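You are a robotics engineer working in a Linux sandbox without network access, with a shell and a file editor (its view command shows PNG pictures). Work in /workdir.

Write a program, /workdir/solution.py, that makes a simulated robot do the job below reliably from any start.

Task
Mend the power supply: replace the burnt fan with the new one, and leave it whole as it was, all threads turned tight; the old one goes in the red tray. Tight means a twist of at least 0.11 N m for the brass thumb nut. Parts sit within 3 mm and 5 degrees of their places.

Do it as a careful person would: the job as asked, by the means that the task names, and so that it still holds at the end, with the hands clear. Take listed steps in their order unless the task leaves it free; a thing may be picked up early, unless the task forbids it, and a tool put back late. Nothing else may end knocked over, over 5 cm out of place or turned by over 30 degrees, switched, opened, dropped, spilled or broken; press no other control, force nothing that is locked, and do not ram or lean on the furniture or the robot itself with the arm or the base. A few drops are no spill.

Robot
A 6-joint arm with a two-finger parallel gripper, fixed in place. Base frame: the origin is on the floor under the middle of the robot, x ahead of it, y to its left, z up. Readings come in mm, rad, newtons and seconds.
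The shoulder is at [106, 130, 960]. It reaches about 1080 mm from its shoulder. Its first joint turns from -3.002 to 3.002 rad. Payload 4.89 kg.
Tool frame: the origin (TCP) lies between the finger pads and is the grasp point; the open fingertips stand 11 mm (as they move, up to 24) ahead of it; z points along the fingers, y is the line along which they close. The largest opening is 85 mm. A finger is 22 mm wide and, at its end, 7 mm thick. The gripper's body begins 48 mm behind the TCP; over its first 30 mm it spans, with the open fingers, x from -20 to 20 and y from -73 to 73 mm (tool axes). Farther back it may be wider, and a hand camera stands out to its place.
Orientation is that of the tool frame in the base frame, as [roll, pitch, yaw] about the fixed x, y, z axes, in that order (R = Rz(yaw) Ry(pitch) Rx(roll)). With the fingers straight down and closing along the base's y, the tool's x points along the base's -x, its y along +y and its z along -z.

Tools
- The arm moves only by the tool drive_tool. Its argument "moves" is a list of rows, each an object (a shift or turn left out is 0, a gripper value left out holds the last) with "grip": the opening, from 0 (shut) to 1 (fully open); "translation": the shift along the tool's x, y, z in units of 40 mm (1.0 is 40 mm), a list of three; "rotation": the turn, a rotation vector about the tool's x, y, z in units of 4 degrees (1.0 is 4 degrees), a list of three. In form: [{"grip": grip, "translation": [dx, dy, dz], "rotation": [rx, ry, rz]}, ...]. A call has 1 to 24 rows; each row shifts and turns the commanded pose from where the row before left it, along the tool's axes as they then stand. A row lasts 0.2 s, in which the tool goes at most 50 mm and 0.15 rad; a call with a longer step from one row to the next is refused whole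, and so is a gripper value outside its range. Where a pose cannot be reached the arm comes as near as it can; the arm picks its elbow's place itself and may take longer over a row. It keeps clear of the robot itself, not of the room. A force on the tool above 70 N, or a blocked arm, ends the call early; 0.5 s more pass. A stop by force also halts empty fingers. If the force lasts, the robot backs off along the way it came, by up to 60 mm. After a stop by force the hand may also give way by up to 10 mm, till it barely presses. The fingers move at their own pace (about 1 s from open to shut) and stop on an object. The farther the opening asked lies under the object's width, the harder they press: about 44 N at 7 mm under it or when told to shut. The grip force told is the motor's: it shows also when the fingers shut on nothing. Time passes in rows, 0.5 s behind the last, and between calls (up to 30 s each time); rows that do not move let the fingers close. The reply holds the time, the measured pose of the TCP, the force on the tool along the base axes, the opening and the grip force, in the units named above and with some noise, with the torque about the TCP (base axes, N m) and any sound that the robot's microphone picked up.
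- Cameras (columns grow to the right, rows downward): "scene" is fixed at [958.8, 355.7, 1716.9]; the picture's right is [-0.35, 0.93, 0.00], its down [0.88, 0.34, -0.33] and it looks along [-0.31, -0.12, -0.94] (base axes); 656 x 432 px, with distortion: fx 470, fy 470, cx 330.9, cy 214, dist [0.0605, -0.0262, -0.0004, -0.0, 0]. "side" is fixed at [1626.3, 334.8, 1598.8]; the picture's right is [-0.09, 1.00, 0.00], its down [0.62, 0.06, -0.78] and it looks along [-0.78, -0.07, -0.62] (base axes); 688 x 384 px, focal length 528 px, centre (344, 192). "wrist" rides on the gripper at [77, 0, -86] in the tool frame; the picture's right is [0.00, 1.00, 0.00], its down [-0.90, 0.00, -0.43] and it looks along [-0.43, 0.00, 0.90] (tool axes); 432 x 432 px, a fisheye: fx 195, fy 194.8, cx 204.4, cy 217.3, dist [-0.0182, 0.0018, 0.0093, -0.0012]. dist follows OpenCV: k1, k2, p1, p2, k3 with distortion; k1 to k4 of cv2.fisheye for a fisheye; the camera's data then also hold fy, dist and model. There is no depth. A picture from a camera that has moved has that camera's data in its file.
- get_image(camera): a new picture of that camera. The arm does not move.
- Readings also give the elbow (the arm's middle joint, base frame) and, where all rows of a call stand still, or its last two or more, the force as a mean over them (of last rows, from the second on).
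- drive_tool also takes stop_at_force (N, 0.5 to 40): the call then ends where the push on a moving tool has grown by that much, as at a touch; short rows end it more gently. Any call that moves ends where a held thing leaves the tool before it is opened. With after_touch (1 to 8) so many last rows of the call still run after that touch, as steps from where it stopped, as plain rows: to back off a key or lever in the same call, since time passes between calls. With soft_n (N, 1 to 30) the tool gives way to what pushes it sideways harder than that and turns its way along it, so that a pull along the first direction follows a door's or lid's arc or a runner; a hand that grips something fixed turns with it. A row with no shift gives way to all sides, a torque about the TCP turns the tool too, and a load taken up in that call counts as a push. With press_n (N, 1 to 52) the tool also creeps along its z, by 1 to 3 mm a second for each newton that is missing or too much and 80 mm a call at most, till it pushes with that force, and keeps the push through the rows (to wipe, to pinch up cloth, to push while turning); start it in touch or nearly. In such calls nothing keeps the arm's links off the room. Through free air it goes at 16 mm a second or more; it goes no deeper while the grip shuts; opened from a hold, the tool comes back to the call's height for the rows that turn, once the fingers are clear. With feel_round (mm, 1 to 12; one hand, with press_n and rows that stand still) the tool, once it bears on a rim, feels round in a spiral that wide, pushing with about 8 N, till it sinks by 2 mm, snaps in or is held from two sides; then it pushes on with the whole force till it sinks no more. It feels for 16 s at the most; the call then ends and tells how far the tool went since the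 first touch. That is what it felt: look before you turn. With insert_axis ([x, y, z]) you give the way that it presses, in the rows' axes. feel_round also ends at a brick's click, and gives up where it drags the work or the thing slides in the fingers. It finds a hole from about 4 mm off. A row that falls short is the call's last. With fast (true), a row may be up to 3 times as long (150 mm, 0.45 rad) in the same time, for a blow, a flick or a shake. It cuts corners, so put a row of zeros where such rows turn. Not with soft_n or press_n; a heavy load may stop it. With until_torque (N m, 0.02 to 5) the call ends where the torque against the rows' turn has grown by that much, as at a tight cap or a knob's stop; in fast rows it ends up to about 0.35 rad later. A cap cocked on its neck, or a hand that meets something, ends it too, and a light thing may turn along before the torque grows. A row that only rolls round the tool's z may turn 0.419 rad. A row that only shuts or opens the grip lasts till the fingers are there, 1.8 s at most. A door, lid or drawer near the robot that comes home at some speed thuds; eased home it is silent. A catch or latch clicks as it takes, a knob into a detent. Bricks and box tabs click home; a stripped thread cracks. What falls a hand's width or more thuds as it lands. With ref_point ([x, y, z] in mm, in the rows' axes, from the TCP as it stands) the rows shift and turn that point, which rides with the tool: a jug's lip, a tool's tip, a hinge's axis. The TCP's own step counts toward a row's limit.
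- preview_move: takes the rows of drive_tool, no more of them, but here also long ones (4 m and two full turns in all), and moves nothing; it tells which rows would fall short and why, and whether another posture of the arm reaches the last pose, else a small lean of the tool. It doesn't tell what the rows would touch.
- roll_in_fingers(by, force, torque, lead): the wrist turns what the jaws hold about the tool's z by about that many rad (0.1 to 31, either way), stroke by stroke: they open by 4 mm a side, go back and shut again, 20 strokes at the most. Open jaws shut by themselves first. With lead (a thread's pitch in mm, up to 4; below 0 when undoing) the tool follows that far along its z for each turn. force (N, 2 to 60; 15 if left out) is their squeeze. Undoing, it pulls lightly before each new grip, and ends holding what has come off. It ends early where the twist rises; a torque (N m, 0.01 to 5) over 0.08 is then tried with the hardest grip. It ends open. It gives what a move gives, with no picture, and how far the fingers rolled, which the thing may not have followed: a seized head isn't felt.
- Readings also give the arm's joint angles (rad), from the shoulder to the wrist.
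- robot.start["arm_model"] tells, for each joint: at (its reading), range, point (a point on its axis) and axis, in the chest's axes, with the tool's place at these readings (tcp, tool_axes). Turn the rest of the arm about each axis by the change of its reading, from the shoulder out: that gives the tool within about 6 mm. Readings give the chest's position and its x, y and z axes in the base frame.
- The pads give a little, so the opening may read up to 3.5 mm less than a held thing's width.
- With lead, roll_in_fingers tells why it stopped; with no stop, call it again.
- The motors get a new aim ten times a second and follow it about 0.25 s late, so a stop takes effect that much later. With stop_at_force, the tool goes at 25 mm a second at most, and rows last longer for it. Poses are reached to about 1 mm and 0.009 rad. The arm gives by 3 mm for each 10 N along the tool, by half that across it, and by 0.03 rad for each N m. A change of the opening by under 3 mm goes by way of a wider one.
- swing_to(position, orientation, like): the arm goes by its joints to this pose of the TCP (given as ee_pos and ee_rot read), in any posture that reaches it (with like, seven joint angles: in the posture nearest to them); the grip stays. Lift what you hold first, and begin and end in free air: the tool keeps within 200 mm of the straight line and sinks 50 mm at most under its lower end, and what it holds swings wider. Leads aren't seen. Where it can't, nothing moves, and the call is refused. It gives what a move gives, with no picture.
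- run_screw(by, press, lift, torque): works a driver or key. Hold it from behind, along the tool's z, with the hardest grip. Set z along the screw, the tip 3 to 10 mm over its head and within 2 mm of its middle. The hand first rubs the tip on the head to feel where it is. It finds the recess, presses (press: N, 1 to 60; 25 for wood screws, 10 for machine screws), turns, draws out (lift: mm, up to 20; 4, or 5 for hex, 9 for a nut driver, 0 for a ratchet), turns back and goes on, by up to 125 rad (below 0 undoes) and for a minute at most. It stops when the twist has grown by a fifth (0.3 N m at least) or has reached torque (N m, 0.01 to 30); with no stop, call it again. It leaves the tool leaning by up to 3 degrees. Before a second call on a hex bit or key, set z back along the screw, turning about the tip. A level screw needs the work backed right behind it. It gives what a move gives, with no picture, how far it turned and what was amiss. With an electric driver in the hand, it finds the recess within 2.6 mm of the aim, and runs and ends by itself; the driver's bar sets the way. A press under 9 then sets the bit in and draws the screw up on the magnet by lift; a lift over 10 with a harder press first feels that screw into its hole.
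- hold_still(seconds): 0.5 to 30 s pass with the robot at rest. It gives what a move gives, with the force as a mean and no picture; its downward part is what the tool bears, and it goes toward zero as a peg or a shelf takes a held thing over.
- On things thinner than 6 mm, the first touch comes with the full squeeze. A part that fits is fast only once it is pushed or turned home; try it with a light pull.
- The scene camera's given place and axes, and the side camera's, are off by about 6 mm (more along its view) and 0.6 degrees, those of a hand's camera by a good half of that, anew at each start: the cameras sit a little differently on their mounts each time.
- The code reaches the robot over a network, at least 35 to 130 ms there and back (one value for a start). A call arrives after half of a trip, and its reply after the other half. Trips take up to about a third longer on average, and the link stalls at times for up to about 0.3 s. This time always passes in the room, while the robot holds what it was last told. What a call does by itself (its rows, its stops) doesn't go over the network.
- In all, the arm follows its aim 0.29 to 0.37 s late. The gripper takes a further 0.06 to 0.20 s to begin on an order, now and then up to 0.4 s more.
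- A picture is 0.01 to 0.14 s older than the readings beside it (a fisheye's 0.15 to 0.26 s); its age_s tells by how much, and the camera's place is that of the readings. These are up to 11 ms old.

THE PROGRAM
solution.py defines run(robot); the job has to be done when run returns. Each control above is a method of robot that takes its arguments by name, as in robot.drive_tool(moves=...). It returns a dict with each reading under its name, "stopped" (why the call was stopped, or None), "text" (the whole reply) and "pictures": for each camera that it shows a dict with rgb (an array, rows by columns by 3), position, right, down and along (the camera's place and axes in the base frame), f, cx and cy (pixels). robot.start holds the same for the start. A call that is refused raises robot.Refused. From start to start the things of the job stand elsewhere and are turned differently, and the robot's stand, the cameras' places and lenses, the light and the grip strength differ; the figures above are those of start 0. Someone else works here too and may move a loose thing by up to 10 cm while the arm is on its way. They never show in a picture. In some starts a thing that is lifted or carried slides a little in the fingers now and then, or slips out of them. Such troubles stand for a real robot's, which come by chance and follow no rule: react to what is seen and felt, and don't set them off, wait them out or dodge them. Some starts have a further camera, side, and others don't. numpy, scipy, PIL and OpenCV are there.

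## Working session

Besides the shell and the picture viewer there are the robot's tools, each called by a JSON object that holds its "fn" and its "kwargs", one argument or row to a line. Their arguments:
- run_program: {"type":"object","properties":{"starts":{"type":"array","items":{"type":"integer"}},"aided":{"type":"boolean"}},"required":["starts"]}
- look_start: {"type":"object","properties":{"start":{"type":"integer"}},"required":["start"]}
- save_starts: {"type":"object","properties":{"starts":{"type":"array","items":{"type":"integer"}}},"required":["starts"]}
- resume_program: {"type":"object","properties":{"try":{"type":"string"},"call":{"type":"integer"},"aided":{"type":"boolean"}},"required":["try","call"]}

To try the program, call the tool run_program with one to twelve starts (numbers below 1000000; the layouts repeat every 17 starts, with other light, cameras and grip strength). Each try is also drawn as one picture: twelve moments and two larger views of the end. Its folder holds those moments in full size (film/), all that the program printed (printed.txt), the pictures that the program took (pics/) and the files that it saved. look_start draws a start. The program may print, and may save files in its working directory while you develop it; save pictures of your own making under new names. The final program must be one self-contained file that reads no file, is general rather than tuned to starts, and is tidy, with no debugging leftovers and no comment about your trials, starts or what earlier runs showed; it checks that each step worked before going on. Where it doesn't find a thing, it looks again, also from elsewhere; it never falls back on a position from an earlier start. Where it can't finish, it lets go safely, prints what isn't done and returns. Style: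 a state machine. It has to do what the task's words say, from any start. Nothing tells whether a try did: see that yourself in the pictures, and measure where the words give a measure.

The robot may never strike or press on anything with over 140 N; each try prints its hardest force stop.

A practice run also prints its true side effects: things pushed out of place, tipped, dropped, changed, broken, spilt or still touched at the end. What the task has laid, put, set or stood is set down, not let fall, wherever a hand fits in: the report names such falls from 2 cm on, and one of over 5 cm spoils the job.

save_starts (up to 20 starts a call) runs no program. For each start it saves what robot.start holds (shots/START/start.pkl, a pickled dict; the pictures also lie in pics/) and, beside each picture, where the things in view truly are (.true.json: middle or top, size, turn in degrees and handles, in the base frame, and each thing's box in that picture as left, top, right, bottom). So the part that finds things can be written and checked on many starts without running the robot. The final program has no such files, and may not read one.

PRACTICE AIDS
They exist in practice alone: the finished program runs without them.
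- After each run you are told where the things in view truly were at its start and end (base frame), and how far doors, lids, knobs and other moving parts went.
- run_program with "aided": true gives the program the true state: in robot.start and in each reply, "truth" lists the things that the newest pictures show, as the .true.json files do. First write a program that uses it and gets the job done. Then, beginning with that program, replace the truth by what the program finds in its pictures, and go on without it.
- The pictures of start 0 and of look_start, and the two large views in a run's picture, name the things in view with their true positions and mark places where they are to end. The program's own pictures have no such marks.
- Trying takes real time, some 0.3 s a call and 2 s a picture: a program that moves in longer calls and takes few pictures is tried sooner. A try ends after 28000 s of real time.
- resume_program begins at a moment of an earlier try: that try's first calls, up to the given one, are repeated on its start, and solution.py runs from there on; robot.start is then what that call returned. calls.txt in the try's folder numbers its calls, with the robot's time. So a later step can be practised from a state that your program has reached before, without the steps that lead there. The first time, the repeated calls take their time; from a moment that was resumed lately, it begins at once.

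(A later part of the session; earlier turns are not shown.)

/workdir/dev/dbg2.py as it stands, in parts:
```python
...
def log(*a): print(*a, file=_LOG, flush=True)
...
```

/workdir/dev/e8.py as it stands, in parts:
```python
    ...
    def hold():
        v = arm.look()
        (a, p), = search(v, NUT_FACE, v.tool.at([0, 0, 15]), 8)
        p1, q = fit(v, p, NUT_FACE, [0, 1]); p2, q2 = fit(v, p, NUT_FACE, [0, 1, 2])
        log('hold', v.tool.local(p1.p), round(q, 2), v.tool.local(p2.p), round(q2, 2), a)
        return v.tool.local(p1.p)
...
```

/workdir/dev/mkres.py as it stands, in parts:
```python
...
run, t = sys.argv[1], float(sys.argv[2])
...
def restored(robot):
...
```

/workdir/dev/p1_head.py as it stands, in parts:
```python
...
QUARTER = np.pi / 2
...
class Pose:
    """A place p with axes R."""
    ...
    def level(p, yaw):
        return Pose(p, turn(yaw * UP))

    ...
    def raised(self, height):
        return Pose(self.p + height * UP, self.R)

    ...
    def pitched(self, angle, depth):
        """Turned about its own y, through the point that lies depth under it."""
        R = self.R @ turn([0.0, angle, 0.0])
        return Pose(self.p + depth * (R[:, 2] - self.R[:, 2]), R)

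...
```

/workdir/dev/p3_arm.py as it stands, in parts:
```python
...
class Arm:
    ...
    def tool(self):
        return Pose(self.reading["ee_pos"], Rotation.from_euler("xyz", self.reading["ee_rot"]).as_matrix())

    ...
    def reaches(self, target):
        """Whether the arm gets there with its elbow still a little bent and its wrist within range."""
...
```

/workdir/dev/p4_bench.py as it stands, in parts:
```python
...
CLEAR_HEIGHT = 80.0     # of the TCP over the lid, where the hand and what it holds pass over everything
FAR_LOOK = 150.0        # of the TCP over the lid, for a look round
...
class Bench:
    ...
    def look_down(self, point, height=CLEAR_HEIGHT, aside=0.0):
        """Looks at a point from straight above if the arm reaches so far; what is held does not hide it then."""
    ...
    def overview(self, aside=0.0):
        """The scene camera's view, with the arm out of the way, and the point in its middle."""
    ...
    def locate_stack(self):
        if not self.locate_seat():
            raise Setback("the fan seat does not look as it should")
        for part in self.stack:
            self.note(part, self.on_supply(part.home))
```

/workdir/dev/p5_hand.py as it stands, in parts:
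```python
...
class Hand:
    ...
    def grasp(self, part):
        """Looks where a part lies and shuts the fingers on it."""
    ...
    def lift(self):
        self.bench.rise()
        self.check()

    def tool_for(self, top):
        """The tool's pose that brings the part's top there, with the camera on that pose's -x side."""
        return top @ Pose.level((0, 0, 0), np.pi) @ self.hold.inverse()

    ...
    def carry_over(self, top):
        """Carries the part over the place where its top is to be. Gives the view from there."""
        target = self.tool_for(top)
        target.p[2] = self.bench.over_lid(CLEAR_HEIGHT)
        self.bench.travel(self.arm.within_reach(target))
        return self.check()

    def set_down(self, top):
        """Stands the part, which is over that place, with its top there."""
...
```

```bash
cd /workdir; cat dev/t2.py; echo ------; cat dev/t25.py; echo ------; cat dev/dbg2.py; echo ------; cat dev/mkres.py; echo -----; cat dev/e10.py; cat build.sh; ls runs | tail -30
```

```text
import pickle, time
exec(open('dev/p1_head.py').read()+open('dev/p2_vision.py').read())
np.set_printoptions(precision=2,suppress=True,linewidth=200)
def draw(v,p,o,h=30,ch=None):
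    u=np.arange(-h,h,h/200); X,Y=np.meshgrid(u,-u)
    im=v.colours(p.at(np.dstack([X,Y,0*X])))
    im=im[:,:,::-1] if ch is None else np.dstack([im@o.channel]*3)
    im=np.clip(im*250/np.percentile(im,99),0,255).astype(np.uint8).copy()
    rays,cl=trace(v,p,o,0.6*o.reach)
    eye,d=p.local(v.camera.p),rays@v.camera.R.T@p.R
    hits=eye-d*((eye[2]-o.points[:,2:])/d[:,2:])
    for q,hh,c in zip(o.points,hits,cl):
        cv2.circle(im,(int((q[0]+h)*200/h),int((h-q[1])*200/h)),1,(0,255,0),-1)
        if c>0.3: cv2.circle(im,(int((hh[0]+h)*200/h),int((h-hh[1])*200/h)),1,(0,0,255),-1)
    e=np.sum((hits-o.points)*o.normals,1)
    print('swell',np.array([np.median(e[(o.groups==g)&(cl>0.3)]) for g in np.unique(o.groups)]),'clear',np.array([np.mean(cl[o.groups==g]>0.3) for g in np.unique(o.groups)]))
    return im

NOM=Pose([77,0,-86],Rotation.from_matrix(np.array([[0,1,0],[-0.9032,0,-0.4293],[-0.4293,0,0.9032]]).T).as_matrix())
def toolof(l): return Pose(l['ee_pos'],Rotation.from_euler('xyz',l['ee_rot']).as_matrix())
def mk(e,mount): return View(e[1]['pictures']['wrist'],toolof(e[2])@mount,toolof(e[2]))
def shots(run):
    f=open(f'runs/{run}/shots.pkl','rb'); out=[]
    while True:
        try: t,pic,tool,mount,truth,w=pickle.load(f)
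        except EOFError: return out
        v=View(pic,Pose(*tool)@Pose(*mount),Pose(*tool)); v.t,v.truth,v.w=t,truth,w; out.append(v)
def grid(ims,cols,name='v/a.png',scale=1):
    ims=list(ims)
    while len(ims)%cols: ims.append(ims[0]*0)
    cv2.imwrite(name,cv2.resize(np.vstack([np.hstack(ims[r:r+cols]) for r in range(0,len(ims),cols)]),None,fx=scale,fy=scale,interpolation=cv2.INTER_AREA if scale<1 else cv2.INTER_CUBIC))
def raw(v,label=''):
    im=v.data['rgb'][:,:,::-1].copy(); cv2.putText(im,f'{label} t{v.t:.0f}',(4,14),0,0.5,(0,255,255),1); return im
import warnings; warnings.simplefilter('ignore')
------
exec(open('dev/t2.py').read())
S=shots('014_start15'); ims=[raw(S[k],f'#{k}') for k in (30,31,32)]
grid(ims,3,scale=1.3)
------


import pickle, traceback
np.set_printoptions(precision=2, suppress=True, linewidth=200)
_LOG = open('log.txt', 'w'); _N = [0]
def log(*a): print(*a, file=_LOG, flush=True)
_call = Arm.call
def _logged(self, control, **arguments):
    try: return _call(self, control, **arguments)
    finally:
        r = self.reading
        log('  .', r['time'], control[:5], len(arguments.get('moves', [])), {k: v for k, v in arguments.items() if k != 'moves'}, r['ee_pos'], r['ee_rot'], 'F', r['ft_force'], 'Tz', r['wrist_torque'][2], 'w', r['width'], r['grasp_force'], 'j7', r['joint angles'][-1], (r['stopped'] or '').split('; the comm')[0][:200], ' | '.join(l for l in r['text'].split('\n') if not l.startswith(('time', 'ee_', 'ft_', 'wrist_t', 'width', 'grasp_f', 'joint', 'elbow', 'chest', 'stopped', 'mean force'))))
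Arm.call = _logged
def _look(self):
    self.drive([self.row()])
    tool = self.tool
    rep = self.robot.get_image(camera='wrist')
    self.truth = rep.get('truth', [])
    view = View(rep['pictures']['wrist'], tool @ self.mount, tool)
    log('  # shot', _N[0], [(t['name'][:5], t['centre'], t['yaw'], t['tilt']) for t in self.truth if 'centre' in t and any(n in t['name'] for n in ('fan', 'thumb', 'power sup'))]); _N[0] += 1
    pickle.dump((self.reading['time'], rep['pictures']['wrist'], (tool.p, tool.R), (self.mount.p, self.mount.R), self.truth, self.width), open('shots.pkl', 'ab'))
    return view
Arm.look = _look
_NAMES = {id(v): k for k, v in list(globals().items()) if isinstance(v, Outline)}
_search, _fit, _calibrate = search, fit, calibrate
def search(view, outline, guess, reach, count=1, any_yaw=True):
    r = _search(view, outline, guess, reach, count, any_yaw)
    if _QUIET[0]: _QUIET[1].extend(r)
    else: log('    search', _NAMES[id(outline)], reach, [(round(float(a), 2), p.p.round(0).tolist()) for a, p in r])
    return r
_QUIET = [False, []]; _match = match
def match(view, outline, guess, reach, *a, **k):
    _QUIET[:] = True, []
    try: r = _match(view, outline, guess, reach, *a, **k)
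    finally: _QUIET[0] = False
    log('    match', _NAMES[id(outline)], reach, [(round(float(a), 2), p.p.round(0).tolist()) for a, p in best_first(_QUIET[1])[:2]], 'OK' if r else 'NONE', 'tint %.2f' % view.tint(best_first(_QUIET[1])[0][1], 4))
    return r
def fit(view, pose, outline, freedoms=LEVEL):
    p, q = _fit(view, pose, outline, freedoms)
    log('    fit', _NAMES[id(outline)], freedoms, p.p, round(np.degrees(p.yaw), 1), 'tilt', round(np.degrees(p.tilt), 1), 'share', round(q, 2), 'tool', view.tool.local(p.p) if view.tool else ''); return p, q
def calibrate(views, poses, outline, mount):
    r = _calibrate(views, poses, outline, mount)
    log('CALIB', len(views), mount.local(r[0].p), np.degrees(turn_between(mount.R, r[0].R)), r[1].p, round(r[2], 3)); return r
def _wrap_state(name):
    f = getattr(Job, name)
    def g(self):
        log('STATE', name, self.part and self.part.name, self.arm.reading['time'])
        try: return f(self)
        except Exception as e:
            log('SETBACK', name, self.part and self.part.name, self.arm.reading['time'], repr(e), [l.name for l in traceback.extract_tb(e.__traceback__)][1:]); raise
        finally: pickle.dump({k: v for k, v in _snapshot(self).items()}, open('states.pkl', 'ab'))
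    setattr(Job, name, g)
def _snapshot(job):
    b = job.bench; P = lambda p: p and (p.p, p.R)
    return dict(time=job.arm.reading['time'], model=job.arm.model, mount=P(job.arm.mount), vantage=P(b.vantage), things={t.name: (P(t.top), t.known, getattr(t, 'home', None), getattr(t, 'spot', None)) for t in (b.supply, b.tray, *b.parts)}, stack=[p.name for p in b.stack], part=job.part and job.part.name, discarded=job.discarded, parked=[p.name for p in job.parked], twists={k.name: v for k, v in job.twists.items()}, turns={k.name: v for k, v in job.turns.items()}, held=job.hand.part and job.hand.part.name, hold=P(job.hand.hold))
for _s in State:
    if _s is not State.DONE: _wrap_state(_s.name.lower())
------
"""mkres.py RUN TIME > dev/res.py : a helper that rebuilds the Job as it was at the last state change before TIME"""
import pickle, sys, base64
run, t = sys.argv[1], float(sys.argv[2])
f = open(f'/workdir/runs/{run}/states.pkl', 'rb'); last = None
while True:
    try: s = pickle.load(f)
    except EOFError: break
    if s['time'] <= t: last = s
import numpy as np
def plain(o):
    if isinstance(o, np.ndarray): return o.tolist()
    if isinstance(o, np.generic): return o.item()
    if isinstance(o, dict): return {k: plain(v) for k, v in o.items()}
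    if isinstance(o, (list, tuple)): return [plain(v) for v in o]
    return o
print('_S =', repr(plain(last)))
print('''
def restored(robot):
    s = _S; P = lambda p: p and Pose(p[0], np.array(p[1]))
    robot.start.setdefault('arm_model', s['model']); robot.start['pictures'] = {'wrist': robot.get_image(camera='wrist')['pictures']['wrist']}
    job = Job(robot); b = job.bench
    job.arm.mount, job.arm.calibrated, b.vantage = P(s['mount']), True, P(s['vantage'])
    by = {t.name: t for t in (b.supply, b.tray, *b.parts)}
    for n, (top, known, home, spot) in s['things'].items():
        t = by[n]; t.top, t.known = P(top), known
        if isinstance(t, Part): t.home, t.spot = home and tuple(home), tuple(spot) if t.is_nut else t.spot
    b.stack = [by[n] for n in s['stack']]; job.part = by.get(s['part']); job.discarded = s['discarded']; job.parked = {by[n] for n in s['parked']}
    job.twists = {by[k]: v for k, v in s['twists'].items()}; job.turns.update({by[k]: v for k, v in s["turns"].items()})
    job.hand.part, job.hand.hold = by.get(s['held']), P(s['hold'])
    return job
def go_on(job, state):
    while state is not State.DONE:
        try: state = getattr(job, state.name.lower())()
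        except (Setback, ValueError) as setback: state = job.after(state, setback)
''')
print(last['time'], last['part'], last['held'], last['stack'], file=sys.stderr)
-----
def run(robot):
    job = restored(robot); arm, bench = job.arm, job.bench
    arm.look()
    t = [t for t in arm.truth if 'guard' in t['name']]
    p = np.array([812., 607, 761])
    for h in (FAR_LOOK, CLEAR_HEIGHT):
        for aside in (0.0, 1.2, -1.2):
            bench.look_down(p, h, aside); log([t for t in arm.truth if 'guard' in t['name']])
#!/bin/sh
# build.sh [extra files]: final parts, then any development files
cd /workdir; cat dev/p1_head.py dev/p2_vision.py dev/p3_arm.py dev/p4_bench.py dev/p5_hand.py dev/p6_job.py "$@" > solution.py; python3 -m py_compile solution.py
013_start8
013_start9
014_start1
014_start10
014_start11
014_start12
014_start13
014_start14
014_start15
014_start19
014_start3
014_start6
014_start7
014_start8
015_start1
016_start1
017_start1
018_start17
018_start18
018_start21
018_start22
018_start23
018_start24
018_start26
018_start27
018_start28
018_start32
018_start33
018_start36
019_start32
```

```bash
cd /workdir; diff dev/old18/p6_job.py dev/p6_job.py; diff dev/old18/p5_hand.py dev/p5_hand.py | head -150
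```

```text
24a25
>     REGRIP = auto()
43d43
<         self.regrip = False         # whether RECOVER puts down what is held
61d60
<         self.regrip = state is State.FIT and self.setbacks[state, self.part] % 2 == 0
87c86
<             pose = match(view, GUARD_FACE, guard, 20, LEVEL_ANY_HEIGHT, range(-15, 16, 3))
---
>             pose = match(view, GUARD_FACE, [guard.raised(height) for height in range(-15, 16, 3)], 20, LEVEL_ANY_HEIGHT)
133d131
<         place = self.hand.hold.p
139c137
<         self.hand.take_over(nut, place)
---
>         self.hand.part = nut
178,184c176,178
<         """Stands the held part on its spot on the lid, or back where it was taken from."""
<         hand, bench = self.hand, self.bench
<         if hand.part.spot:
<             bench.locate_stack()
<             top = bench.on_supply(hand.part.spot)
<         else:
<             top = hand.origin.facing(bench.good_yaw(hand.origin.p) + np.pi)
---
>         """Stands the held part on its spot on the lid."""
>         hand = self.hand
>         top = hand.stance(self.bench.on_supply(hand.part.spot))
191a186,187
>         if abs(self.hand.pitch) > MOST_LEAN:
>             return self.after(State.PARK, f"the {part.name} lay on its back", State.REGRIP)
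194c190
<         if gap(part.top, bench.on_supply(part.spot)) > 5:
---
>         if gap(part.top, bench.on_supply(part.spot)) > 5 or part.top.tilt > 0.1:
228,231d223
<         self.take(part)
<         if part.is_nut and abs(hand.hold.p[0]) > 1.2:
<             self.put_aside()
<             raise Setback(f"the {part.name} was held off its middle")
232a225,227
>         self.take(part)
>         if hand.is_askew():
>             return self.after(State.FIT, f"the {part.name} is held askew", State.REGRIP)
278,283c273,274
<         """Gets the hand clear. What is held stays in it, but is put down for a new grip every other time."""
<         if self.hand.part:
<             self.hand.lift()
<             if self.regrip:
<                 self.put_aside()
<         else:
---
>         """Gets the hand clear. What is held stays in it, but a part that would not go on is taken anew at times."""
>         if not self.hand.part:
285a277,285
>             return State.CHOOSE
>         self.hand.lift()
>         if self.hand.part.spot:
>             self.bench.locate_stack()
>         return State.REGRIP if self.setbacks[State.FIT, self.part] % 3 == 2 else State.CHOOSE
> 
>     def regrip(self):
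>         """Puts down what is held, so that it is taken anew."""
>         self.put_aside()
295c295
<         if hand.part and hand.part is not bench.old_fan:
---
>         if hand.part and hand.part.spot:
6a7
> MOST_LEAN = 0.83        # of the hand when it takes a part or stands it down
7a9,10
> # Angles about the closing line between the hand and a part; 0 is square on its top.
> PITCHES = [0.0] + [sign * np.radians(angle) for angle in (9, 18, 27, 36, 45, 135, 150, 165, 180) for sign in (1, -1)]
9,11c12,15
< def finger_points(opening):
<     """Points of the tool frame on the outside of the fingers and their links."""
<     points = []
---
> 
> def hand_points(opening):
>     """Points of the tool frame on the outside of the fingers, their links and the camera."""
>     points = [(77 + x, y, -86 + z) for x in (-20, 20) for y in (-20, 20) for z in (-20, 20)]
17a22,28
> def grasp_on(part, side, pitch, offset):
>     """The tool's pose on a part with the camera to one of its sides, and the fingers as deep as its bite."""
>     over_middle = np.sign(np.cos(pitch)) * (part.height / 2 - part.bite + 11 * abs(np.sin(pitch)))
>     tips = Pose.downward((offset, 0, over_middle - part.height / 2), 0.0, pitch)
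>     return part.top @ Pose.level((0, 0, 0), side) @ tips @ Pose.level((0, 0, -finger_reach(part.width)), 0.0)
> 
> 
25c36
<         self.origin = None  # where it was taken from
---
>         self.misses = Counter()     # the ways of grasping that were tried in vain
30a42,45
>     @property
>     def pitch(self):
>         return np.arctan2(-self.hold.R[0, 2], -self.hold.R[2, 2])
> 
33a49,52
>     def is_askew(self):
>         """Whether the part is held so that it cannot be fitted."""
>         return abs(self.pitch) > 0.1 or abs(self.hold.p[0]) > (1.2 if self.part.is_nut else 12)
> 
35,46c54,62
<         """The grasp that leaves the fingers room, is well centred and needs little roll of the wrist."""
<         top, liked = part.top, self.bench.good_yaw(part.top.p)
<         boxes = [box for box in self.bench.boxes(part) if box[0].p[2] > top.p[2] - part.height + 1]
<         fingers = finger_points(part.width + SPARE_OPENING)
<         options = []
<         for yaw in liked + np.arange(24) * np.pi / 12 if part.is_nut else top.yaw + np.arange(4) * QUARTER:
<             for offset in (0, 3, -3, 6, -6):
<                 grasp = Pose.downward(top.p + (finger_reach(part.width) - part.bite) * UP, yaw)
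<                 grasp.p += offset * grasp.R[:, 0]
<                 points = grasp.at(fingers)
<                 rooms = [np.maximum(-inside(box, points), points[:, 2] - box[0].p[2]).min() for box in boxes]
<                 room = min(rooms + [3.0])
---
>         """The grasp that leaves the hand room, is square and well centred, and needs little roll of the wrist."""
>         arm, bench = self.arm, self.bench
>         liked, points, options = bench.good_yaw(part.top.p), hand_points(part.width + SPARE_OPENING), []
>         sides = np.arange(24) * np.pi / 12 if part.is_nut else np.arange(4) * QUARTER
>         for side, pitch, offset in product(sides, PITCHES, (0, 3, -3, 6, -6)):
>             grasp = grasp_on(part, side, pitch, offset)
>             if np.pi - grasp.tilt < MOST_LEAN:
>                 room = bench.room(grasp.at(points), part)
>                 worth = 4 * room - abs(offset) - abs(wrap(grasp.yaw - liked)) - 40 * abs(pitch)
48,50c64,67
<                     options.append((4 * room - abs(offset) - abs(wrap(yaw - liked)), grasp))
<         for _, grasp in best_first(options):
<             if self.arm.reaches(grasp):
---
>                     options.append((worth - 6 * self.misses[side, pitch], grasp, (side, pitch)))
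>         for _, grasp, way in best_first(options):
>             if arm.reaches(grasp) and arm.reaches(grasp.raised(bench.over_lid(CLEAR_HEIGHT) - grasp.p[2])):
>                 self.misses[way] += 1
52c69
<         raise Setback(f"the fingers have no room at the {part.name}")
---
>         raise Setback(f"the hand cannot get at the {part.name}")
59c76
<         else:
---
>         elif not (part.known and part.on_edge):
60a78
>         part.known = False
70,75c88,91
<         self.take_over(part, arm.tool.local(part.top.p))
< 
<     def take_over(self, part, place):
<         """Records that a part is in the fingers, with its top at that place of the tool frame."""
<         self.part, self.origin, self.hold = part, part.top, Pose.downward(place * (1, 0, 1), 0.0)
<         part.known = False
---
>         self.misses.clear()
>         x, _, z = part.top.R[:, 2] @ grasp.R
>         self.part = part
>         self.hold = Pose.downward(arm.tool.local(part.top.p) * (1, 0, 1), 0.0).pitched(np.arctan2(x, -z), 0)
89c105,106
<         top = match(view, part.face, view.tool @ self.hold, reach, freedoms, np.arange(-part.bite, 6), any_yaw=False)
---
>         guesses = [(view.tool @ self.hold).raised(height) for height in np.arange(-part.bite, 6)]
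>         top = abs(self.pitch) < 0.3 and match(view, part.face, guesses, reach, freedoms, any_yaw=False)
97a115,127
>     def tool_for(self, top):
>         """The tool's pose that brings the part's top there, with the camera on that pose's -x side."""
>         return top @ Pose.level((0, 0, 0), np.pi) @ self.hold.inverse()
> 
>     def stance(self, top):
>         """The pose that the part can be stood down in, at the place of an upright one with its top there.
> 
>         A part that is held from behind is stood on its edge or on its back, to be taken anew.
>         """
>         part = self.part
>         quarters = np.sign(self.pitch) * np.ceil((abs(self.pitch) - MOST_LEAN) / QUARTER)
>         return top.pitched(quarters * QUARTER, part.height / 2).raised(quarters % 2 * (part.width - part.height) / 2)
> 
100,101c130
<         target = Pose.downward(top.p, top.yaw + np.pi)
<         target.p -= target.R @ self.hold.p
---
>         target = self.tool_for(top)
106,109d134
<     def tool_for(self, top):
<         """The tool's pose that brings the part's top there, with the camera on that pose's -x side."""
<         return top @ Pose.level((0, 0, 0), np.pi) @ self.hold.inverse()
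< 
112,113c137,138
<         arm, part = self.arm, self.part
<         target = arm.within_reach(self.tool_for(top))
---
>         arm, part, square = self.arm, self.part, self.tool_for(top)
>         target = arm.within_reach(square)
115c140
<         dip = part.width * np.sin((target @ self.hold).tilt) * 0.7
---
>         dip = 0.7 * part.width * np.linalg.norm(turn_between(square.R, target.R))
117c142
<         if not arm.lower(14 + dip):
---
>         if not arm.lower(18 + dip):
```

```bash
cd /workdir; grep -n "" runs/018_start32/calls.txt | awk 'NR>=165 && NR<=220' | cut -c1-150; grep -n "STATE\|SETBACK" runs/018_start32/log.txt | tail -40; ls runs/018_start32 runs/018_start32/pics | head -70
```

```text
165:165 599.4 s drive_tool
166:166 604.4 s drive_tool
167:167 605.3 s drive_tool
168:168 605.4 s get_image
169:169 609.0 s drive_tool
170:170 610.9 s drive_tool
171:171 611.0 s get_image
172:172 612.4 s drive_tool
173:173 613.4 s drive_tool
174:174 613.5 s get_image
175:175 615.1 s drive_tool
176:176 616.0 s drive_tool
177:177 617.0 s drive_tool
178:178 618.6 s drive_tool
179:179 620.1 s drive_tool
180:180 621.7 s drive_tool
181:181 623.2 s drive_tool
182:182 624.8 s drive_tool
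183:183 626.4 s drive_tool
184:184 627.9 s drive_tool
185:185 629.5 s drive_tool
186:186 631.1 s drive_tool
187:187 632.6 s drive_tool
188:188 634.2 s drive_tool
189:189 635.8 s drive_tool
190:190 640.3 s drive_tool
191:191 641.9 s drive_tool
192:192 643.4 s drive_tool
193:193 645.0 s drive_tool
194:194 646.6 s drive_tool
195:195 648.1 s drive_tool
196:196 649.7 s drive_tool
197:197 651.3 s drive_tool
198:198 653.0 s drive_tool
199:199 656.0 s drive_tool
200:200 657.0 s drive_tool
201:201 658.4 s drive_tool
202:202 659.3 s drive_tool
203:203 659.4 s get_image
204:204 661.0 s drive_tool
205:205 662.0 s drive_tool
206:206 662.1 s get_image
207:207 663.8 s drive_tool
208:208 665.2 s drive_tool
209:209 668.4 s drive_tool
210:210 669.3 s drive_tool
211:211 671.6 s drive_tool
212:212 674.8 s drive_tool
213:213 675.7 s drive_tool
214:214 675.8 s get_image
215:215 678.2 s drive_tool
216:216 679.6 s drive_tool
217:217 681.8 s drive_tool
218:218 682.7 s drive_tool
219:219 682.8 s get_image
220:220 690.3 s drive_tool
296:STATE choose new fan 659.3
297:STATE fit fan guard 659.3
314:SETBACK fit fan guard 678.2 Slipped('the part slipped out of the fingers') ['fit', 'locate_stack', 'locate_seat', 'look_down', 'travel', 'move', 'drive', '_logged', 'call']
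315:STATE recover fan guard 678.2
317:STATE choose fan guard 679.6
318:STATE fit fan guard 679.6
378:SETBACK fit fan guard 779.5 Setback('the fingers have no room at the fan guard') ['fit', 'take', 'grasp', 'plan_grasp']
379:STATE recover fan guard 779.5
381:STATE choose fan guard 780.9
382:STATE fit fan guard 780.9
400:SETBACK fit fan guard 795.1 Setback('the fingers have no room at the fan guard') ['fit', 'take', 'grasp', 'plan_grasp']
401:STATE recover fan guard 795.1
403:STATE choose fan guard 796.5
404:STATE fit fan guard 796.5
410:SETBACK fit fan guard 798.6 Setback('the fingers have no room at the fan guard') ['fit', 'take', 'grasp', 'plan_grasp']
411:STATE recover fan guard 798.6
413:STATE choose fan guard 800.0
414:STATE fit fan guard 800.0
420:SETBACK fit fan guard 802.0 Setback('the fingers have no room at the fan guard') ['fit', 'take', 'grasp', 'plan_grasp']
421:STATE recover fan guard 802.0
423:STATE choose fan guard 803.4
424:STATE fit fan guard 803.4
430:SETBACK fit fan guard 805.6 Setback('the fingers have no room at the fan guard') ['fit', 'take', 'grasp', 'plan_grasp']
431:STATE recover fan guard 805.6
433:STATE choose fan guard 806.9
434:STATE fit fan guard 806.9
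440:SETBACK fit fan guard 809.2 Setback('the fingers have no room at the fan guard') ['fit', 'take', 'grasp', 'plan_grasp']
441:STATE recover fan guard 809.2
443:STATE choose fan guard 810.6
444:STATE fit fan guard 810.6
450:SETBACK fit fan guard 812.7 Setback('the fingers have no room at the fan guard') ['fit', 'take', 'grasp', 'plan_grasp']
451:STATE recover fan guard 812.7
453:STATE choose fan guard 814.3
454:STATE fit fan guard 814.3
460:SETBACK fit fan guard 816.4 Setback('the fingers have no room at the fan guard') ['fit', 'take', 'grasp', 'plan_grasp']
461:STATE recover fan guard 816.4
463:STATE choose fan guard 817.8
464:STATE fit fan guard 817.8
470:SETBACK fit fan guard 819.8 Setback('the fingers have no room at the fan guard') ['fit', 'take', 'grasp', 'plan_grasp']
471:STATE give_up fan guard 819.8
runs/018_start32:
calls.txt
film
film.png
log.txt
pics
printed.txt
shots.pkl
solution.py
states.pkl

runs/018_start32/pics:
000_scene.json
000_scene.png
000_side.json
000_side.png
000_wrist.json
000_wrist.png
001_scene.json
001_scene.png
006_wrist.json
006_wrist.png
010_wrist.json
010_wrist.png
013_wrist.json
013_wrist.png
017_wrist.json
017_wrist.png
020_wrist.json
020_wrist.png
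024_wrist.json
024_wrist.png
027_wrist.json
027_wrist.png
032_wrist.json
032_wrist.png
035_wrist.json
035_wrist.png
062_wrist.json
062_wrist.png
066_wrist.json
066_wrist.png
070_wrist.json
070_wrist.png
077_wrist.json
077_wrist.png
081_wrist.json
081_wrist.png
105_wrist.json
105_wrist.png
109_wrist.json
109_wrist.png
112_wrist.json
112_wrist.png
120_wrist.json
120_wrist.png
123_wrist.json
123_wrist.png
135_wrist.json
135_wrist.png
138_wrist.json
138_wrist.png
141_wrist.json
141_wrist.png
149_wrist.json
149_wrist.png
152_wrist.json
152_wrist.png
155_wrist.json
155_wrist.png
```

```bash
cd /workdir; sed -n 150,164p runs/018_start32/calls.txt; sed -n 300,320p runs/018_start32/log.txt | cut -c1-220; grep -n "STATE" runs/018_start32/log.txt | head -24; grep -c . runs/018_start32/log.txt;  sed -n 232,262p runs/018_start32/log.txt | cut -c1-200
```

```text
150 572.7 s drive_tool
151 574.1 s drive_tool
152 578.6 s drive_tool
153 580.0 s drive_tool
154 581.0 s drive_tool
155 581.1 s get_image
156 585.6 s drive_tool
157 586.5 s drive_tool
158 586.6 s get_image
159 588.3 s drive_tool
160 589.3 s drive_tool
161 594.3 s drive_tool
162 595.2 s drive_tool
163 596.2 s drive_tool
164 597.1 s drive_tool
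  # shot 33 []
    fit GUARD_FACE [0, 1, 5] [533.69 601.45 805.66] -6.4 tilt 0.0 share 0.75 tool [73.37 -1.58 73.23]
    match GUARD_FACE 30 [(0.88, [534.0, 601.0, 806.0]), (-1.0, [501.0, 574.0, 806.0])] OK tint 1.64
  . 663.8 drive 1 {} [606.7, 595.3, 878.9] [-3.135, 0.004, 3.037] F [0.7, -0.2, 0.1] Tz 0.03 w 61.5 0.1 j7 0.77  
  . 665.2 drive 3 {} [530.9, 601.5, 878.9] [3.142, -0.004, 3.026] F [0.1, -0.6, 1.1] Tz 0.03 w 61.5 0.0 j7 0.843  
  . 668.4 drive 12 {'stop_at_force': 8.0} [534.9, 601.6, 822.5] [3.14, 0.002, 3.027] F [0.0, -0.6, 0.2] Tz 0.01 w 61.5 0.0 j7 0.841  
  . 669.3 drive 1 {} [534.0, 601.5, 820.5] [-3.142, -0.005, 3.035] F [0.0, -0.5, 0.3] Tz 0.02 w 61.5 0.1 j7 0.833  
  . 671.6 drive 1 {} [533.9, 601.6, 820.8] [3.142, -0.003, 3.033] F [-0.1, 0.5, 0.0] Tz -0.01 w 50.1 46.1 j7 0.834  
  . 674.8 drive 12 {'stop_at_force': 8.0} [534.1, 601.9, 876.7] [3.142, -0.003, 3.033] F [0.0, -0.9, -0.1] Tz -0.03 w 50.1 45.8 j7 0.834  
  . 675.7 drive 1 {} [534.1, 601.9, 876.8] [3.142, -0.003, 3.033] F [-0.6, -0.2, 0.5] Tz 0.0 w 50.1 45.3 j7 0.834  
  # shot 34 []
    fit GUARD_FACE [0, 1, 2, 4, 5] [534.4  602.05 862.12] 173.8 tilt 0.3 share 0.6 tool [-0.33  0.19 14.68]
    match GUARD_FACE 12 [(0.64, [534.0, 602.0, 863.0]), (0.63, [533.0, 602.0, 864.0])] OK tint 1.58
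  . 678.2 drive 7 {} [682.9, 583.8, 877.0] [3.139, 0.0, 3.035] F [0.2, -0.6, 0.4] Tz 0.01 w 3.9 1.5 j7 0.702 stopped in row 7: the held thing left the tool 
SETBACK fit fan guard 678.2 Slipped('the part slipped out of the fingers') ['fit', 'locate_stack', 'locate_seat', 'look_down', 'travel', 'move', 'drive', '_logged', 'call']
STATE recover fan guard 678.2
  . 679.6 drive 1 {} [682.8, 583.8, 876.8] [3.139, 0.0, 3.035] F [0.1, 0.4, -0.2] Tz 0.01 w 26.8 0.0 j7 0.702  
STATE choose fan guard 679.6
STATE fit fan guard 679.6
  . 681.8 drive 7 {} [682.2, 584.5, 947.0] [-3.136, 0.0, -2.389] F [1.0, -0.3, 1.0] Tz 0.03 w 26.8 0.2 j7 -0.154  
  . 682.7 drive 1 {} [682.2, 584.5, 947.3] [-3.136, 0.0, -2.391] F [0.7, 0.0, -0.4] Tz 0.03 w 26.8 0.0 j7 -0.152  
1:STATE survey None 0.0
12:STATE calibrate None 12.1
52:STATE choose None 41.4
53:STATE unscrew inner thumb nut 41.4
81:STATE choose inner thumb nut 247.5
82:STATE park inner thumb nut 247.5
103:STATE choose inner thumb nut 270.2
104:STATE unscrew outer thumb nut 270.2
132:STATE choose outer thumb nut 479.1
133:STATE park outer thumb nut 479.1
154:STATE choose outer thumb nut 502.6
155:STATE park fan guard 502.6
194:STATE choose fan guard 540.2
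195:STATE discard burnt fan 540.2
236:STATE choose burnt fan 581.0
237:STATE fit new fan 581.0
296:STATE choose new fan 659.3
297:STATE fit fan guard 659.3
315:STATE recover fan guard 678.2
317:STATE choose fan guard 679.6
318:STATE fit fan guard 679.6
379:STATE recover fan guard 779.5
381:STATE choose fan guard 780.9
382:STATE fit fan guard 780.9
473
    fit TRAY_RIM [0, 1, 5] [721.51 487.25 771.66] -41.0 tilt 0.0 share 1.0 tool [ 71.72   0.62 107.18]
    match TRAY_RIM 30 [(0.93, [721.0, 487.0, 772.0]), (-1.0, [679.0, 484.0, 772.0])] OK tint 0.92
    fit OLD_FAN_FACE [0, 1, 5] [722.07 487.29 773.66] 48.9 tilt 0.0 share 0.8 tool [ 71.25   0.32 105.18]
    match OLD_FAN_FACE 25 [(0.82, [722.0, 487.0, 774.0]), (-1.0, [724.0, 452.0, 774.0])] OK tint 0.92
STATE choose burnt fan 581.0
STATE fit new fan 581.0
  . 585.6 drive 18 {} [433.9, 801.8, 879.2] [-3.142, 0.002, -2.009] F [-0.5, 0.2, 0.3] Tz 0.01 w 58.9 0.1 j7 -0.15  
  . 586.5 drive 1 {} [434.1, 801.7, 879.2] [3.14, 0.002, -2.009] F [0.8, -0.1, -0.3] Tz -0.02 w 58.9 0.0 j7 -0.15  
  # shot 28 []
    fit NEW_FAN_FACE [0, 1, 5] [431.47 794.58 769.66] -28.9 tilt 0.0 share 0.79 tool [  7.78  -0.81 109.52]
    match NEW_FAN_FACE 30 [(0.91, [431.0, 795.0, 770.0]), (0.32, [451.0, 823.0, 770.0])] OK tint 3.05
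  . 588.3 drive 1 {} [434.1, 801.7, 879.2] [3.14, 0.002, -2.009] F [0.1, 0.1, 0.1] Tz 0.02 w 61.7 0.2 j7 -0.15  
  . 589.3 drive 1 {} [430.6, 794.1, 878.8] [3.14, 0.002, -2.073] F [-0.1, 0.1, -0.4] Tz 0.02 w 61.7 0.0 j7 -0.089  
  . 594.3 drive 21 {'stop_at_force': 8.0} [430.4, 793.6, 777.3] [-3.14, -0.003, -2.079] F [0.1, 0.4, -0.9] Tz 0.02 w 61.7 0.1 j7 -0.082  
  . 595.2 drive 1 {} [432.2, 795.3, 775.5] [-3.14, -0.003, -2.079] F [-0.8, 0.4, 0.6] Tz 0.01 w 61.7 0.2 j7 -0.082  
  . 596.2 drive 1 {} [431.0, 794.9, 775.2] [-3.14, -0.004, -2.07] F [-0.4, -0.7, 0.1] Tz 0.02 w 61.7 0.0 j7 -0.091  
  . 597.1 drive 1 {} [432.0, 794.2, 775.3] [-3.14, -0.003, -2.079] F [-0.1, 1.5, 1.0] Tz 0.0 w 61.7 0.0 j7 -0.084  
  . 599.4 drive 1 {} [431.9, 794.2, 775.5] [-3.138, -0.003, -2.079] F [0.1, -0.6, 0.0] Tz -0.02 w 50.1 45.5 j7 -0.084  
  . 604.4 drive 21 {'stop_at_force': 8.0} [431.9, 794.3, 878.3] [-3.138, -0.003, -2.079] F [-0.1, -0.1, 0.0] Tz -0.01 w 50.1 46.0 j7 -0.084  
  . 605.3 drive 1 {} [431.9, 794.2, 878.2] [-3.138, -0.003, -2.079] F [-0.2, 0.2, -0.7] Tz -0.03 w 50.1 46.4 j7 -0.084  
  # shot 29 []
    fit NEW_FAN_FACE [0, 1, 2, 4, 5] [431.71 794.27 872.99] -119.1 tilt 0.4 share 0.96 tool [0.01 0.22 5.21]
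    match NEW_FAN_FACE 12 [(0.9, [431.0, 793.0, 873.0]), (0.9, [431.0, 793.0, 874.0])] OK tint 3.12
  . 609.0 drive 14 {} [686.9, 585.0, 877.8] [3.14, -0.005, 3.042] F [0.2, -0.4, 0.2] Tz 0.02 w 50.1 46.6 j7 0.691  
  . 610.9 drive 1 {} [686.1, 586.0, 877.4] [3.14, -0.005, 3.044] F [0.1, -1.0, -0.4] Tz -0.02 w 50.1 46.0 j7 0.693  
  # shot 30 []
    fit VENT_FACE [0, 1, 5] [614.01 592.07 797.66] -6.4 tilt 0.0 share 0.8 tool [71.94 -1.11 80.1 ]
    match VENT_FACE 40 [(0.91, [614.0, 592.0, 798.0]), (0.28, [593.0, 580.0, 798.0])] OK tint 1.02
  . 612.4 drive 3 {} [615.0, 593.5, 877.5] [-3.134, 0.0, 3.026] F [0.3, -0.1, 0.2] Tz -0.01 w 50.1 45.1 j7 0.77  
  . 613.4 drive 1 {} [615.1, 593.5, 877.6] [-3.136, 0.0, 3.026] F [0.0, -0.7, 0.3] Tz -0.03 w 50.1 46.2 j7 0.77  
  # shot 31 []
```

View /workdir/runs/018_start32/pics/001_scene.png

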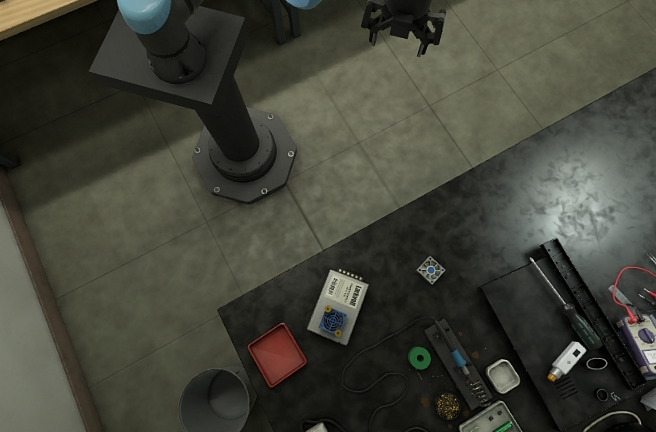

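```bash
cd /workdir; python3 dev/mkres.py 018_start32 581.0 > dev/res.py
cat > dev/e10.py <<'EOF'
def tell(arm, name):
    log('TRUTH', [(t['name'], t.get('centre'), t.get('yaw'), t.get('tilt')) for t in arm.truth if name in t['name']])
def views(job, p, normal=None):
    arm, bench = job.arm, job.bench
    for h in (FAR_LOOK, CLEAR_HEIGHT):
        for aside in (0.0, 1.2):
            bench.look_down(p, h, aside); tell(arm, 'fan')
    if normal is not None:
        for s in (1, -1):
            bench.look_down(p + s * 150 * normal); tell(arm, 'fan')
    bench.overview()
def run(robot):
    global PITCHES
    job = restored(robot); arm, bench, hand = job.arm, job.bench, job.hand
    fan = bench.new_fan
    bench.locate_stack()
    PITCHES = [np.radians(45), -np.radians(45)]
    hand.grasp(fan); start = fan.top; hand.lift()
    log('PITCH', np.degrees(hand.pitch), hand.hold.p)
    place = Pose.level(start.p, arm.tool.yaw + np.pi)
    for q in (1, -1):
        top = place.pitched(q * QUARTER, 10).raised(15)
        lean = np.pi - hand.tool_for(top).tilt
        log('lean', q, np.degrees(lean))
        if lean < 1: break
    hand.carry_over(top); hand.set_down(top)
    views(job, top.p, top.R[:, 2])
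    PITCHES = [np.radians(135), -np.radians(135)]
    hand.grasp(fan); hand.lift()
    log('PITCH', np.degrees(hand.pitch), hand.hold.p)
    place = Pose.level(start.p, arm.tool.yaw + np.pi)
    top = place.pitched(np.pi, 10)
    log('lean', np.degrees(np.pi - hand.tool_for(top).tilt))
    hand.carry_over(top); hand.set_down(top)
    views(job, top.p)
EOF
./build.sh dev/dbg2.py dev/res.py dev/e10.py
```

```text
581.0 new fan None []
```

{"fn": "resume_program", "kwargs": {
  "try": "018_start32",
  "call": 154,
  "aided": true
}}

```text
start 32: the program crashed; ended at 607 s after 15 calls; force stops 0; side effects: psu fan is still touched; picture: runs/020_start32/film.png
truly, at the start (base frame, mm): power supply module middle [572.0, 597.0, 791.0], turned -6.0 degrees; new fan middle [431.0, 795.0, 760.0], turned 61.0 degrees; blue fan guard middle [614.0, 593.0, 822.0], turned -6.0 degrees; brass thumb nut middle [592.0, 575.0, 832.0], turned -6.0 degrees; brass thumb nut middle [636.0, 611.0, 832.0], turned -6.0 degrees; burnt fan middle [614.0, 593.0, 808.0], turned -6.0 degrees; red tray top [722.0, 488.0, 754.0], turned -41.0 degrees
truly, at the end (base frame, mm): power supply module middle [572.0, 597.0, 791.0], turned -6.0 degrees; new fan middle [431.0, 794.0, 860.0], turned 61.0 degrees; blue fan guard middle [534.0, 602.0, 802.0], turned -6.0 degrees; brass thumb nut middle [568.0, 576.0, 804.0], turned 173.0 degrees; brass thumb nut middle [572.0, 619.0, 804.0], turned 174.0 degrees; burnt fan middle [722.0, 488.0, 764.0], turned 49.0 degrees; red tray top [722.0, 488.0, 754.0], turned -41.0 degrees; soldering iron middle [617.0, 893.0, 789.0], turned 45.0 degrees; solder reel middle [646.0, 819.0, 761.0], turned 45.0 degrees;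 iron stand middle [625.0, 901.0, 779.0], turned -45.0 degrees; iron cord middle [716.0, 756.0, 755.0]; cleaning dish middle [624.0, 1003.0, 760.0], turned -45.0 degrees; brass wool tip cleaner middle [720.0, 892.0, 763.0], turned -45.0 degrees; player top cover middle [500.0, 1108.0, 765.0], turned -50.0 degrees; large cross screwdriver middle [423.0, 1096.0, 795.0], turned -133.0 degrees; white vape middle [556.0, 1119.0, 791.0], turned -31.0 degrees
truly, parts that move: station power switch turns from -12 (shut) to 12 (open) degrees: -12 at the start, -12 to -12 on the way, -12 at the end; top grey drawer unit drawer slides from 0 (shut) to 455 (open) mm: 0 at the start, 0 to 0 on the way, 0 at the end; temperature dial turns from -125 (shut) to 125 (open) degrees: -125 at the start, -125 to -125 on the way, -125 at the end
Traceback (most recent call last):
  File "solution.py", line 1356, in run
    hand.carry_over(top); hand.set_down(top)
    ~~~~~~~~~~~~~~~^^^^^
  File "solution.py", line 857, in carry_over
    self.bench.travel(self.arm.within_reach(target))
                      ~~~~~~~~~~~~~~~~~~~~~^^^^^^^^
  File "solution.py", line 414, in within_reach
    raise Setback("the place is out of reach")
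<run_path>.Setback: the place is out of reach
```

```bash
cd /workdir; cut -c1-260 runs/020_start32/log.txt | tail -32
```

```text
  . 583.1 drive 6 {} [685.8, 585.7, 877.9] [-3.14, 0.0, 3.035] F [0.1, 1.0, 0.3] Tz -0.02 w 58.7 0.0 j7 0.703  
  . 584.0 drive 1 {} [685.8, 585.5, 877.8] [-3.14, -0.002, 3.035] F [-0.7, 0.7, 0.0] Tz -0.02 w 58.7 0.0 j7 0.702  
  # shot 0 [('power', [572.0, 597.0, 791.0], -6.0, 0), ('new f', [431.0, 795.0, 760.0], 61.0, 0), ('blue ', [534.0, 602.0, 802.0], -6.0, 0), ('brass', [568.0, 576.0, 804.0], 173.0, 0), ('brass', [572.0, 619.0, 804.0], 174.0, 0), ('burnt', [722.0, 488.0, 764.0]
    fit VENT_FACE [0, 1, 5] [614.05 591.98 797.66] -6.4 tilt 0.0 share 0.76 tool [71.87 -1.06 80.28]
    match VENT_FACE 40 [(0.91, [614.0, 592.0, 798.0]), (0.28, [593.0, 579.0, 798.0])] OK tint 1.02
  . 587.8 drive 14 {} [434.3, 799.7, 878.7] [-3.136, 0.002, -2.009] F [0.1, 0.5, -0.1] Tz 0.03 w 58.7 0.1 j7 -0.15  
  . 588.8 drive 1 {} [434.5, 799.6, 878.8] [-3.138, 0.003, -2.009] F [-0.1, 0.2, 0.0] Tz 0.0 w 58.7 0.0 j7 -0.15  
  # shot 1 [('power', [572.0, 597.0, 791.0], -6.0, 0), ('new f', [431.0, 795.0, 760.0], 61.0, 0), ('blue ', [534.0, 602.0, 802.0], -6.0, 0), ('brass', [568.0, 576.0, 804.0], 173.0, 0), ('brass', [572.0, 619.0, 804.0], 174.0, 0), ('burnt', [722.0, 488.0, 764.0]
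    fit NEW_FAN_FACE [0, 1, 5] [431.54 794.33 769.66] -28.5 tilt 0.0 share 0.74 tool [  6.35   0.84 109.12]
    match NEW_FAN_FACE 30 [(0.89, [431.0, 795.0, 770.0]), (0.3, [441.0, 826.0, 770.0])] OK tint 3.05
  . 590.6 drive 1 {} [434.5, 799.6, 878.9] [-3.138, 0.003, -2.009] F [-0.4, -0.7, -0.2] Tz -0.01 w 61.5 0.0 j7 -0.15  
  . 592.8 drive 7 {} [423.6, 782.7, 878.2] [3.135, 0.782, -2.072] F [-0.5, 0.3, -0.4] Tz -0.07 w 61.5 0.0 j7 -0.082  
  . 597.5 drive 20 {'stop_at_force': 8.0} [425.5, 781.2, 781.5] [-3.141, 0.787, -2.066] F [0.9, -0.4, 0.3] Tz 0.0 w 61.5 0.0 j7 -0.087  
  . 598.5 drive 1 {} [424.6, 780.7, 776.7] [-3.14, 0.787, -2.066] F [-0.2, 1.2, 0.2] Tz 0.0 w 61.5 0.0 j7 -0.086  
  . 600.7 drive 1 {} [424.6, 780.7, 776.9] [-3.141, 0.789, -2.066] F [0.5, 0.3, 0.3] Tz 0.0 w 50.4 44.5 j7 -0.086  
  . 605.7 drive 21 {'stop_at_force': 8.0} [423.8, 780.0, 876.7] [3.141, 0.787, -2.067] F [-0.1, -0.3, -0.2] Tz 0.01 w 50.4 45.6 j7 -0.086  
  . 606.7 drive 1 {} [423.8, 780.0, 876.7] [3.141, 0.787, -2.067] F [0.1, 0.0, -0.4] Tz -0.05 w 50.4 45.2 j7 -0.086  
  # shot 2 [('power', [572.0, 597.0, 791.0], -6.0, 0), ('new f', [431.0, 794.0, 860.0], 61.0, 0), ('blue ', [534.0, 602.0, 802.0], -6.0, 0), ('brass', [568.0, 576.0, 804.0], 173.0, 0), ('brass', [572.0, 619.0, 804.0], 174.0, 0), ('burnt', [722.0, 488.0, 764.0]
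PITCH 45.00000000000001 [-5.64  0.   15.95]
lean 1 45.0
```

```bash
cd /workdir; python3 - <<'EOF'
s=open('dev/e10.py').read()
i=s.index('def run(robot)')
s=s[:i]+'''def place_for(job, p, q):
    arm, hand = job.arm, job.hand
    for d in (0, 0.8, -0.8, 1.6, -1.6, 2.4, -2.4, 3.1):
        for sign in (1, -1):
            top = Pose.level(p, arm.tool.yaw + np.pi + d).pitched(sign * q * QUARTER, 10).raised(q % 2 * 15)
            t = hand.tool_for(top)
            if np.pi - t.tilt < 1 and arm.reaches(t) and arm.reaches(t.raised(100)): return top
def run(robot):
    global PITCHES
    job = restored(robot); arm, bench, hand = job.arm, job.bench, job.hand
    fan = bench.new_fan
    bench.locate_stack()
    PITCHES = [np.radians(45), -np.radians(45)]
    hand.grasp(fan); start = fan.top; hand.lift()
    log('PITCH', np.degrees(hand.pitch), hand.hold.p)
    top = place_for(job, start.p, 1)
    hand.carry_over(top); hand.set_down(top)
    views(job, top.p, top.R[:, 2])
    PITCHES = [np.radians(135), -np.radians(135)]
    hand.grasp(fan); hand.lift()
    log('PITCH', np.degrees(hand.pitch), hand.hold.p)
    top = place_for(job, start.p, 2)
    hand.carry_over(top); hand.set_down(top)
    views(job, top.p)
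'''
open('dev/e10.py','w').write(s)
EOF
./build.sh dev/dbg2.py dev/res.py dev/e10.py
```

```text
(no output)
```

{"fn": "resume_program", "kwargs": {
  "try": "018_start32",
  "call": 154,
  "aided": true
}}

```text
start 32: the program crashed; ended at 679 s after 52 calls; force stops 0; side effects: none; picture: runs/021_start32/film.png
truly, at the start (base frame, mm): power supply module middle [572.0, 597.0, 791.0], turned -6.0 degrees; new fan middle [431.0, 795.0, 760.0], turned 61.0 degrees; blue fan guard middle [614.0, 593.0, 822.0], turned -6.0 degrees; brass thumb nut middle [592.0, 575.0, 832.0], turned -6.0 degrees; brass thumb nut middle [636.0, 611.0, 832.0], turned -6.0 degrees; burnt fan middle [614.0, 593.0, 808.0], turned -6.0 degrees; red tray top [722.0, 488.0, 754.0], turned -41.0 degrees
truly, at the end (base frame, mm): power supply module middle [572.0, 597.0, 791.0], turned -6.0 degrees; new fan middle [406.0, 784.0, 775.0], turned -12.0 degrees; blue fan guard middle [534.0, 602.0, 802.0], turned -6.0 degrees; brass thumb nut middle [568.0, 576.0, 804.0], turned 173.0 degrees; brass thumb nut middle [572.0, 619.0, 804.0], turned 174.0 degrees; burnt fan middle [722.0, 488.0, 764.0], turned 49.0 degrees; red tray top [722.0, 488.0, 754.0], turned -41.0 degrees; soldering iron middle [617.0, 893.0, 789.0], turned 45.0 degrees; solder reel middle [646.0, 819.0, 761.0], turned 45.0 degrees; iron stand middle [625.0, 901.0, 779.0], turned -45.0 degrees; iron cord middle [716.0, 756.0, 755.0]; cleaning dish middle [624.0, 1003.0, 760.0], turned -45.0 degrees; brass wool tip cleaner middle [720.0, 892.0, 763.0], turned -45.0 degrees; player top cover middle [500.0, 1108.0, 765.0], turned -50.0 degrees; white vape middle [556.0, 1119.0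, 791.0], turned -31.0 degrees; large cross screwdriver middle [423.0, 1096.0, 795.0], turned -133.0 degrees
truly, parts that move: station power switch turns from -12 (shut) to 12 (open) degrees: -12 at the start, -12 to -12 on the way, -12 at the end; temperature dial turns from -125 (shut) to 125 (open) degrees: -125 at the start, -125 to -125 on the way, -125 at the end; top grey drawer unit drawer slides from 0 (shut) to 455 (open) mm: 0 at the start, 0 to 0 on the way, 0 at the end
Traceback (most recent call last):
  File "solution.py", line 1361, in run
    hand.grasp(fan); hand.lift()
                     ~~~~~~~~~^^
  File "solution.py", line 837, in lift
    self.bench.rise()
    ~~~~~~~~~~~~~~~^^
  File "solution.py", line 616, in rise
    if height > 2 and self.arm.shift(height * UP, 5, stop_at_force=BUMP):
                      ~~~~~~~~~~~~~~^^^^^^^^^^^^^^^^^^^^^^^^^^^^^^^^^^^^
  File "solution.py", line 444, in shift
    return self.drive([self.row(step @ self.tool.R / count)] * count, **options)
           ~~~~~~~~~~^^^^^^^^^^^^^^^^^^^^^^^^^^^^^^^^^^^^^^^^^^^^^^^^^^^^^^^^^^^
  File "solution.py", line 373, in drive
    stopped = self.call("drive_tool", moves=rows[first:first + 24], **options)
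  File "solution.py", line 1262, in _logged
    try: return _call(self, control, **arguments)
                ~~~~~^^^^^^^^^^^^^^^^^^^^^^^^^^^^
  File "solution.py", line 366, in call
    raise Slipped("the part slipped out of the fingers")
<run_path>.Slipped: the part slipped out of the fingers
```

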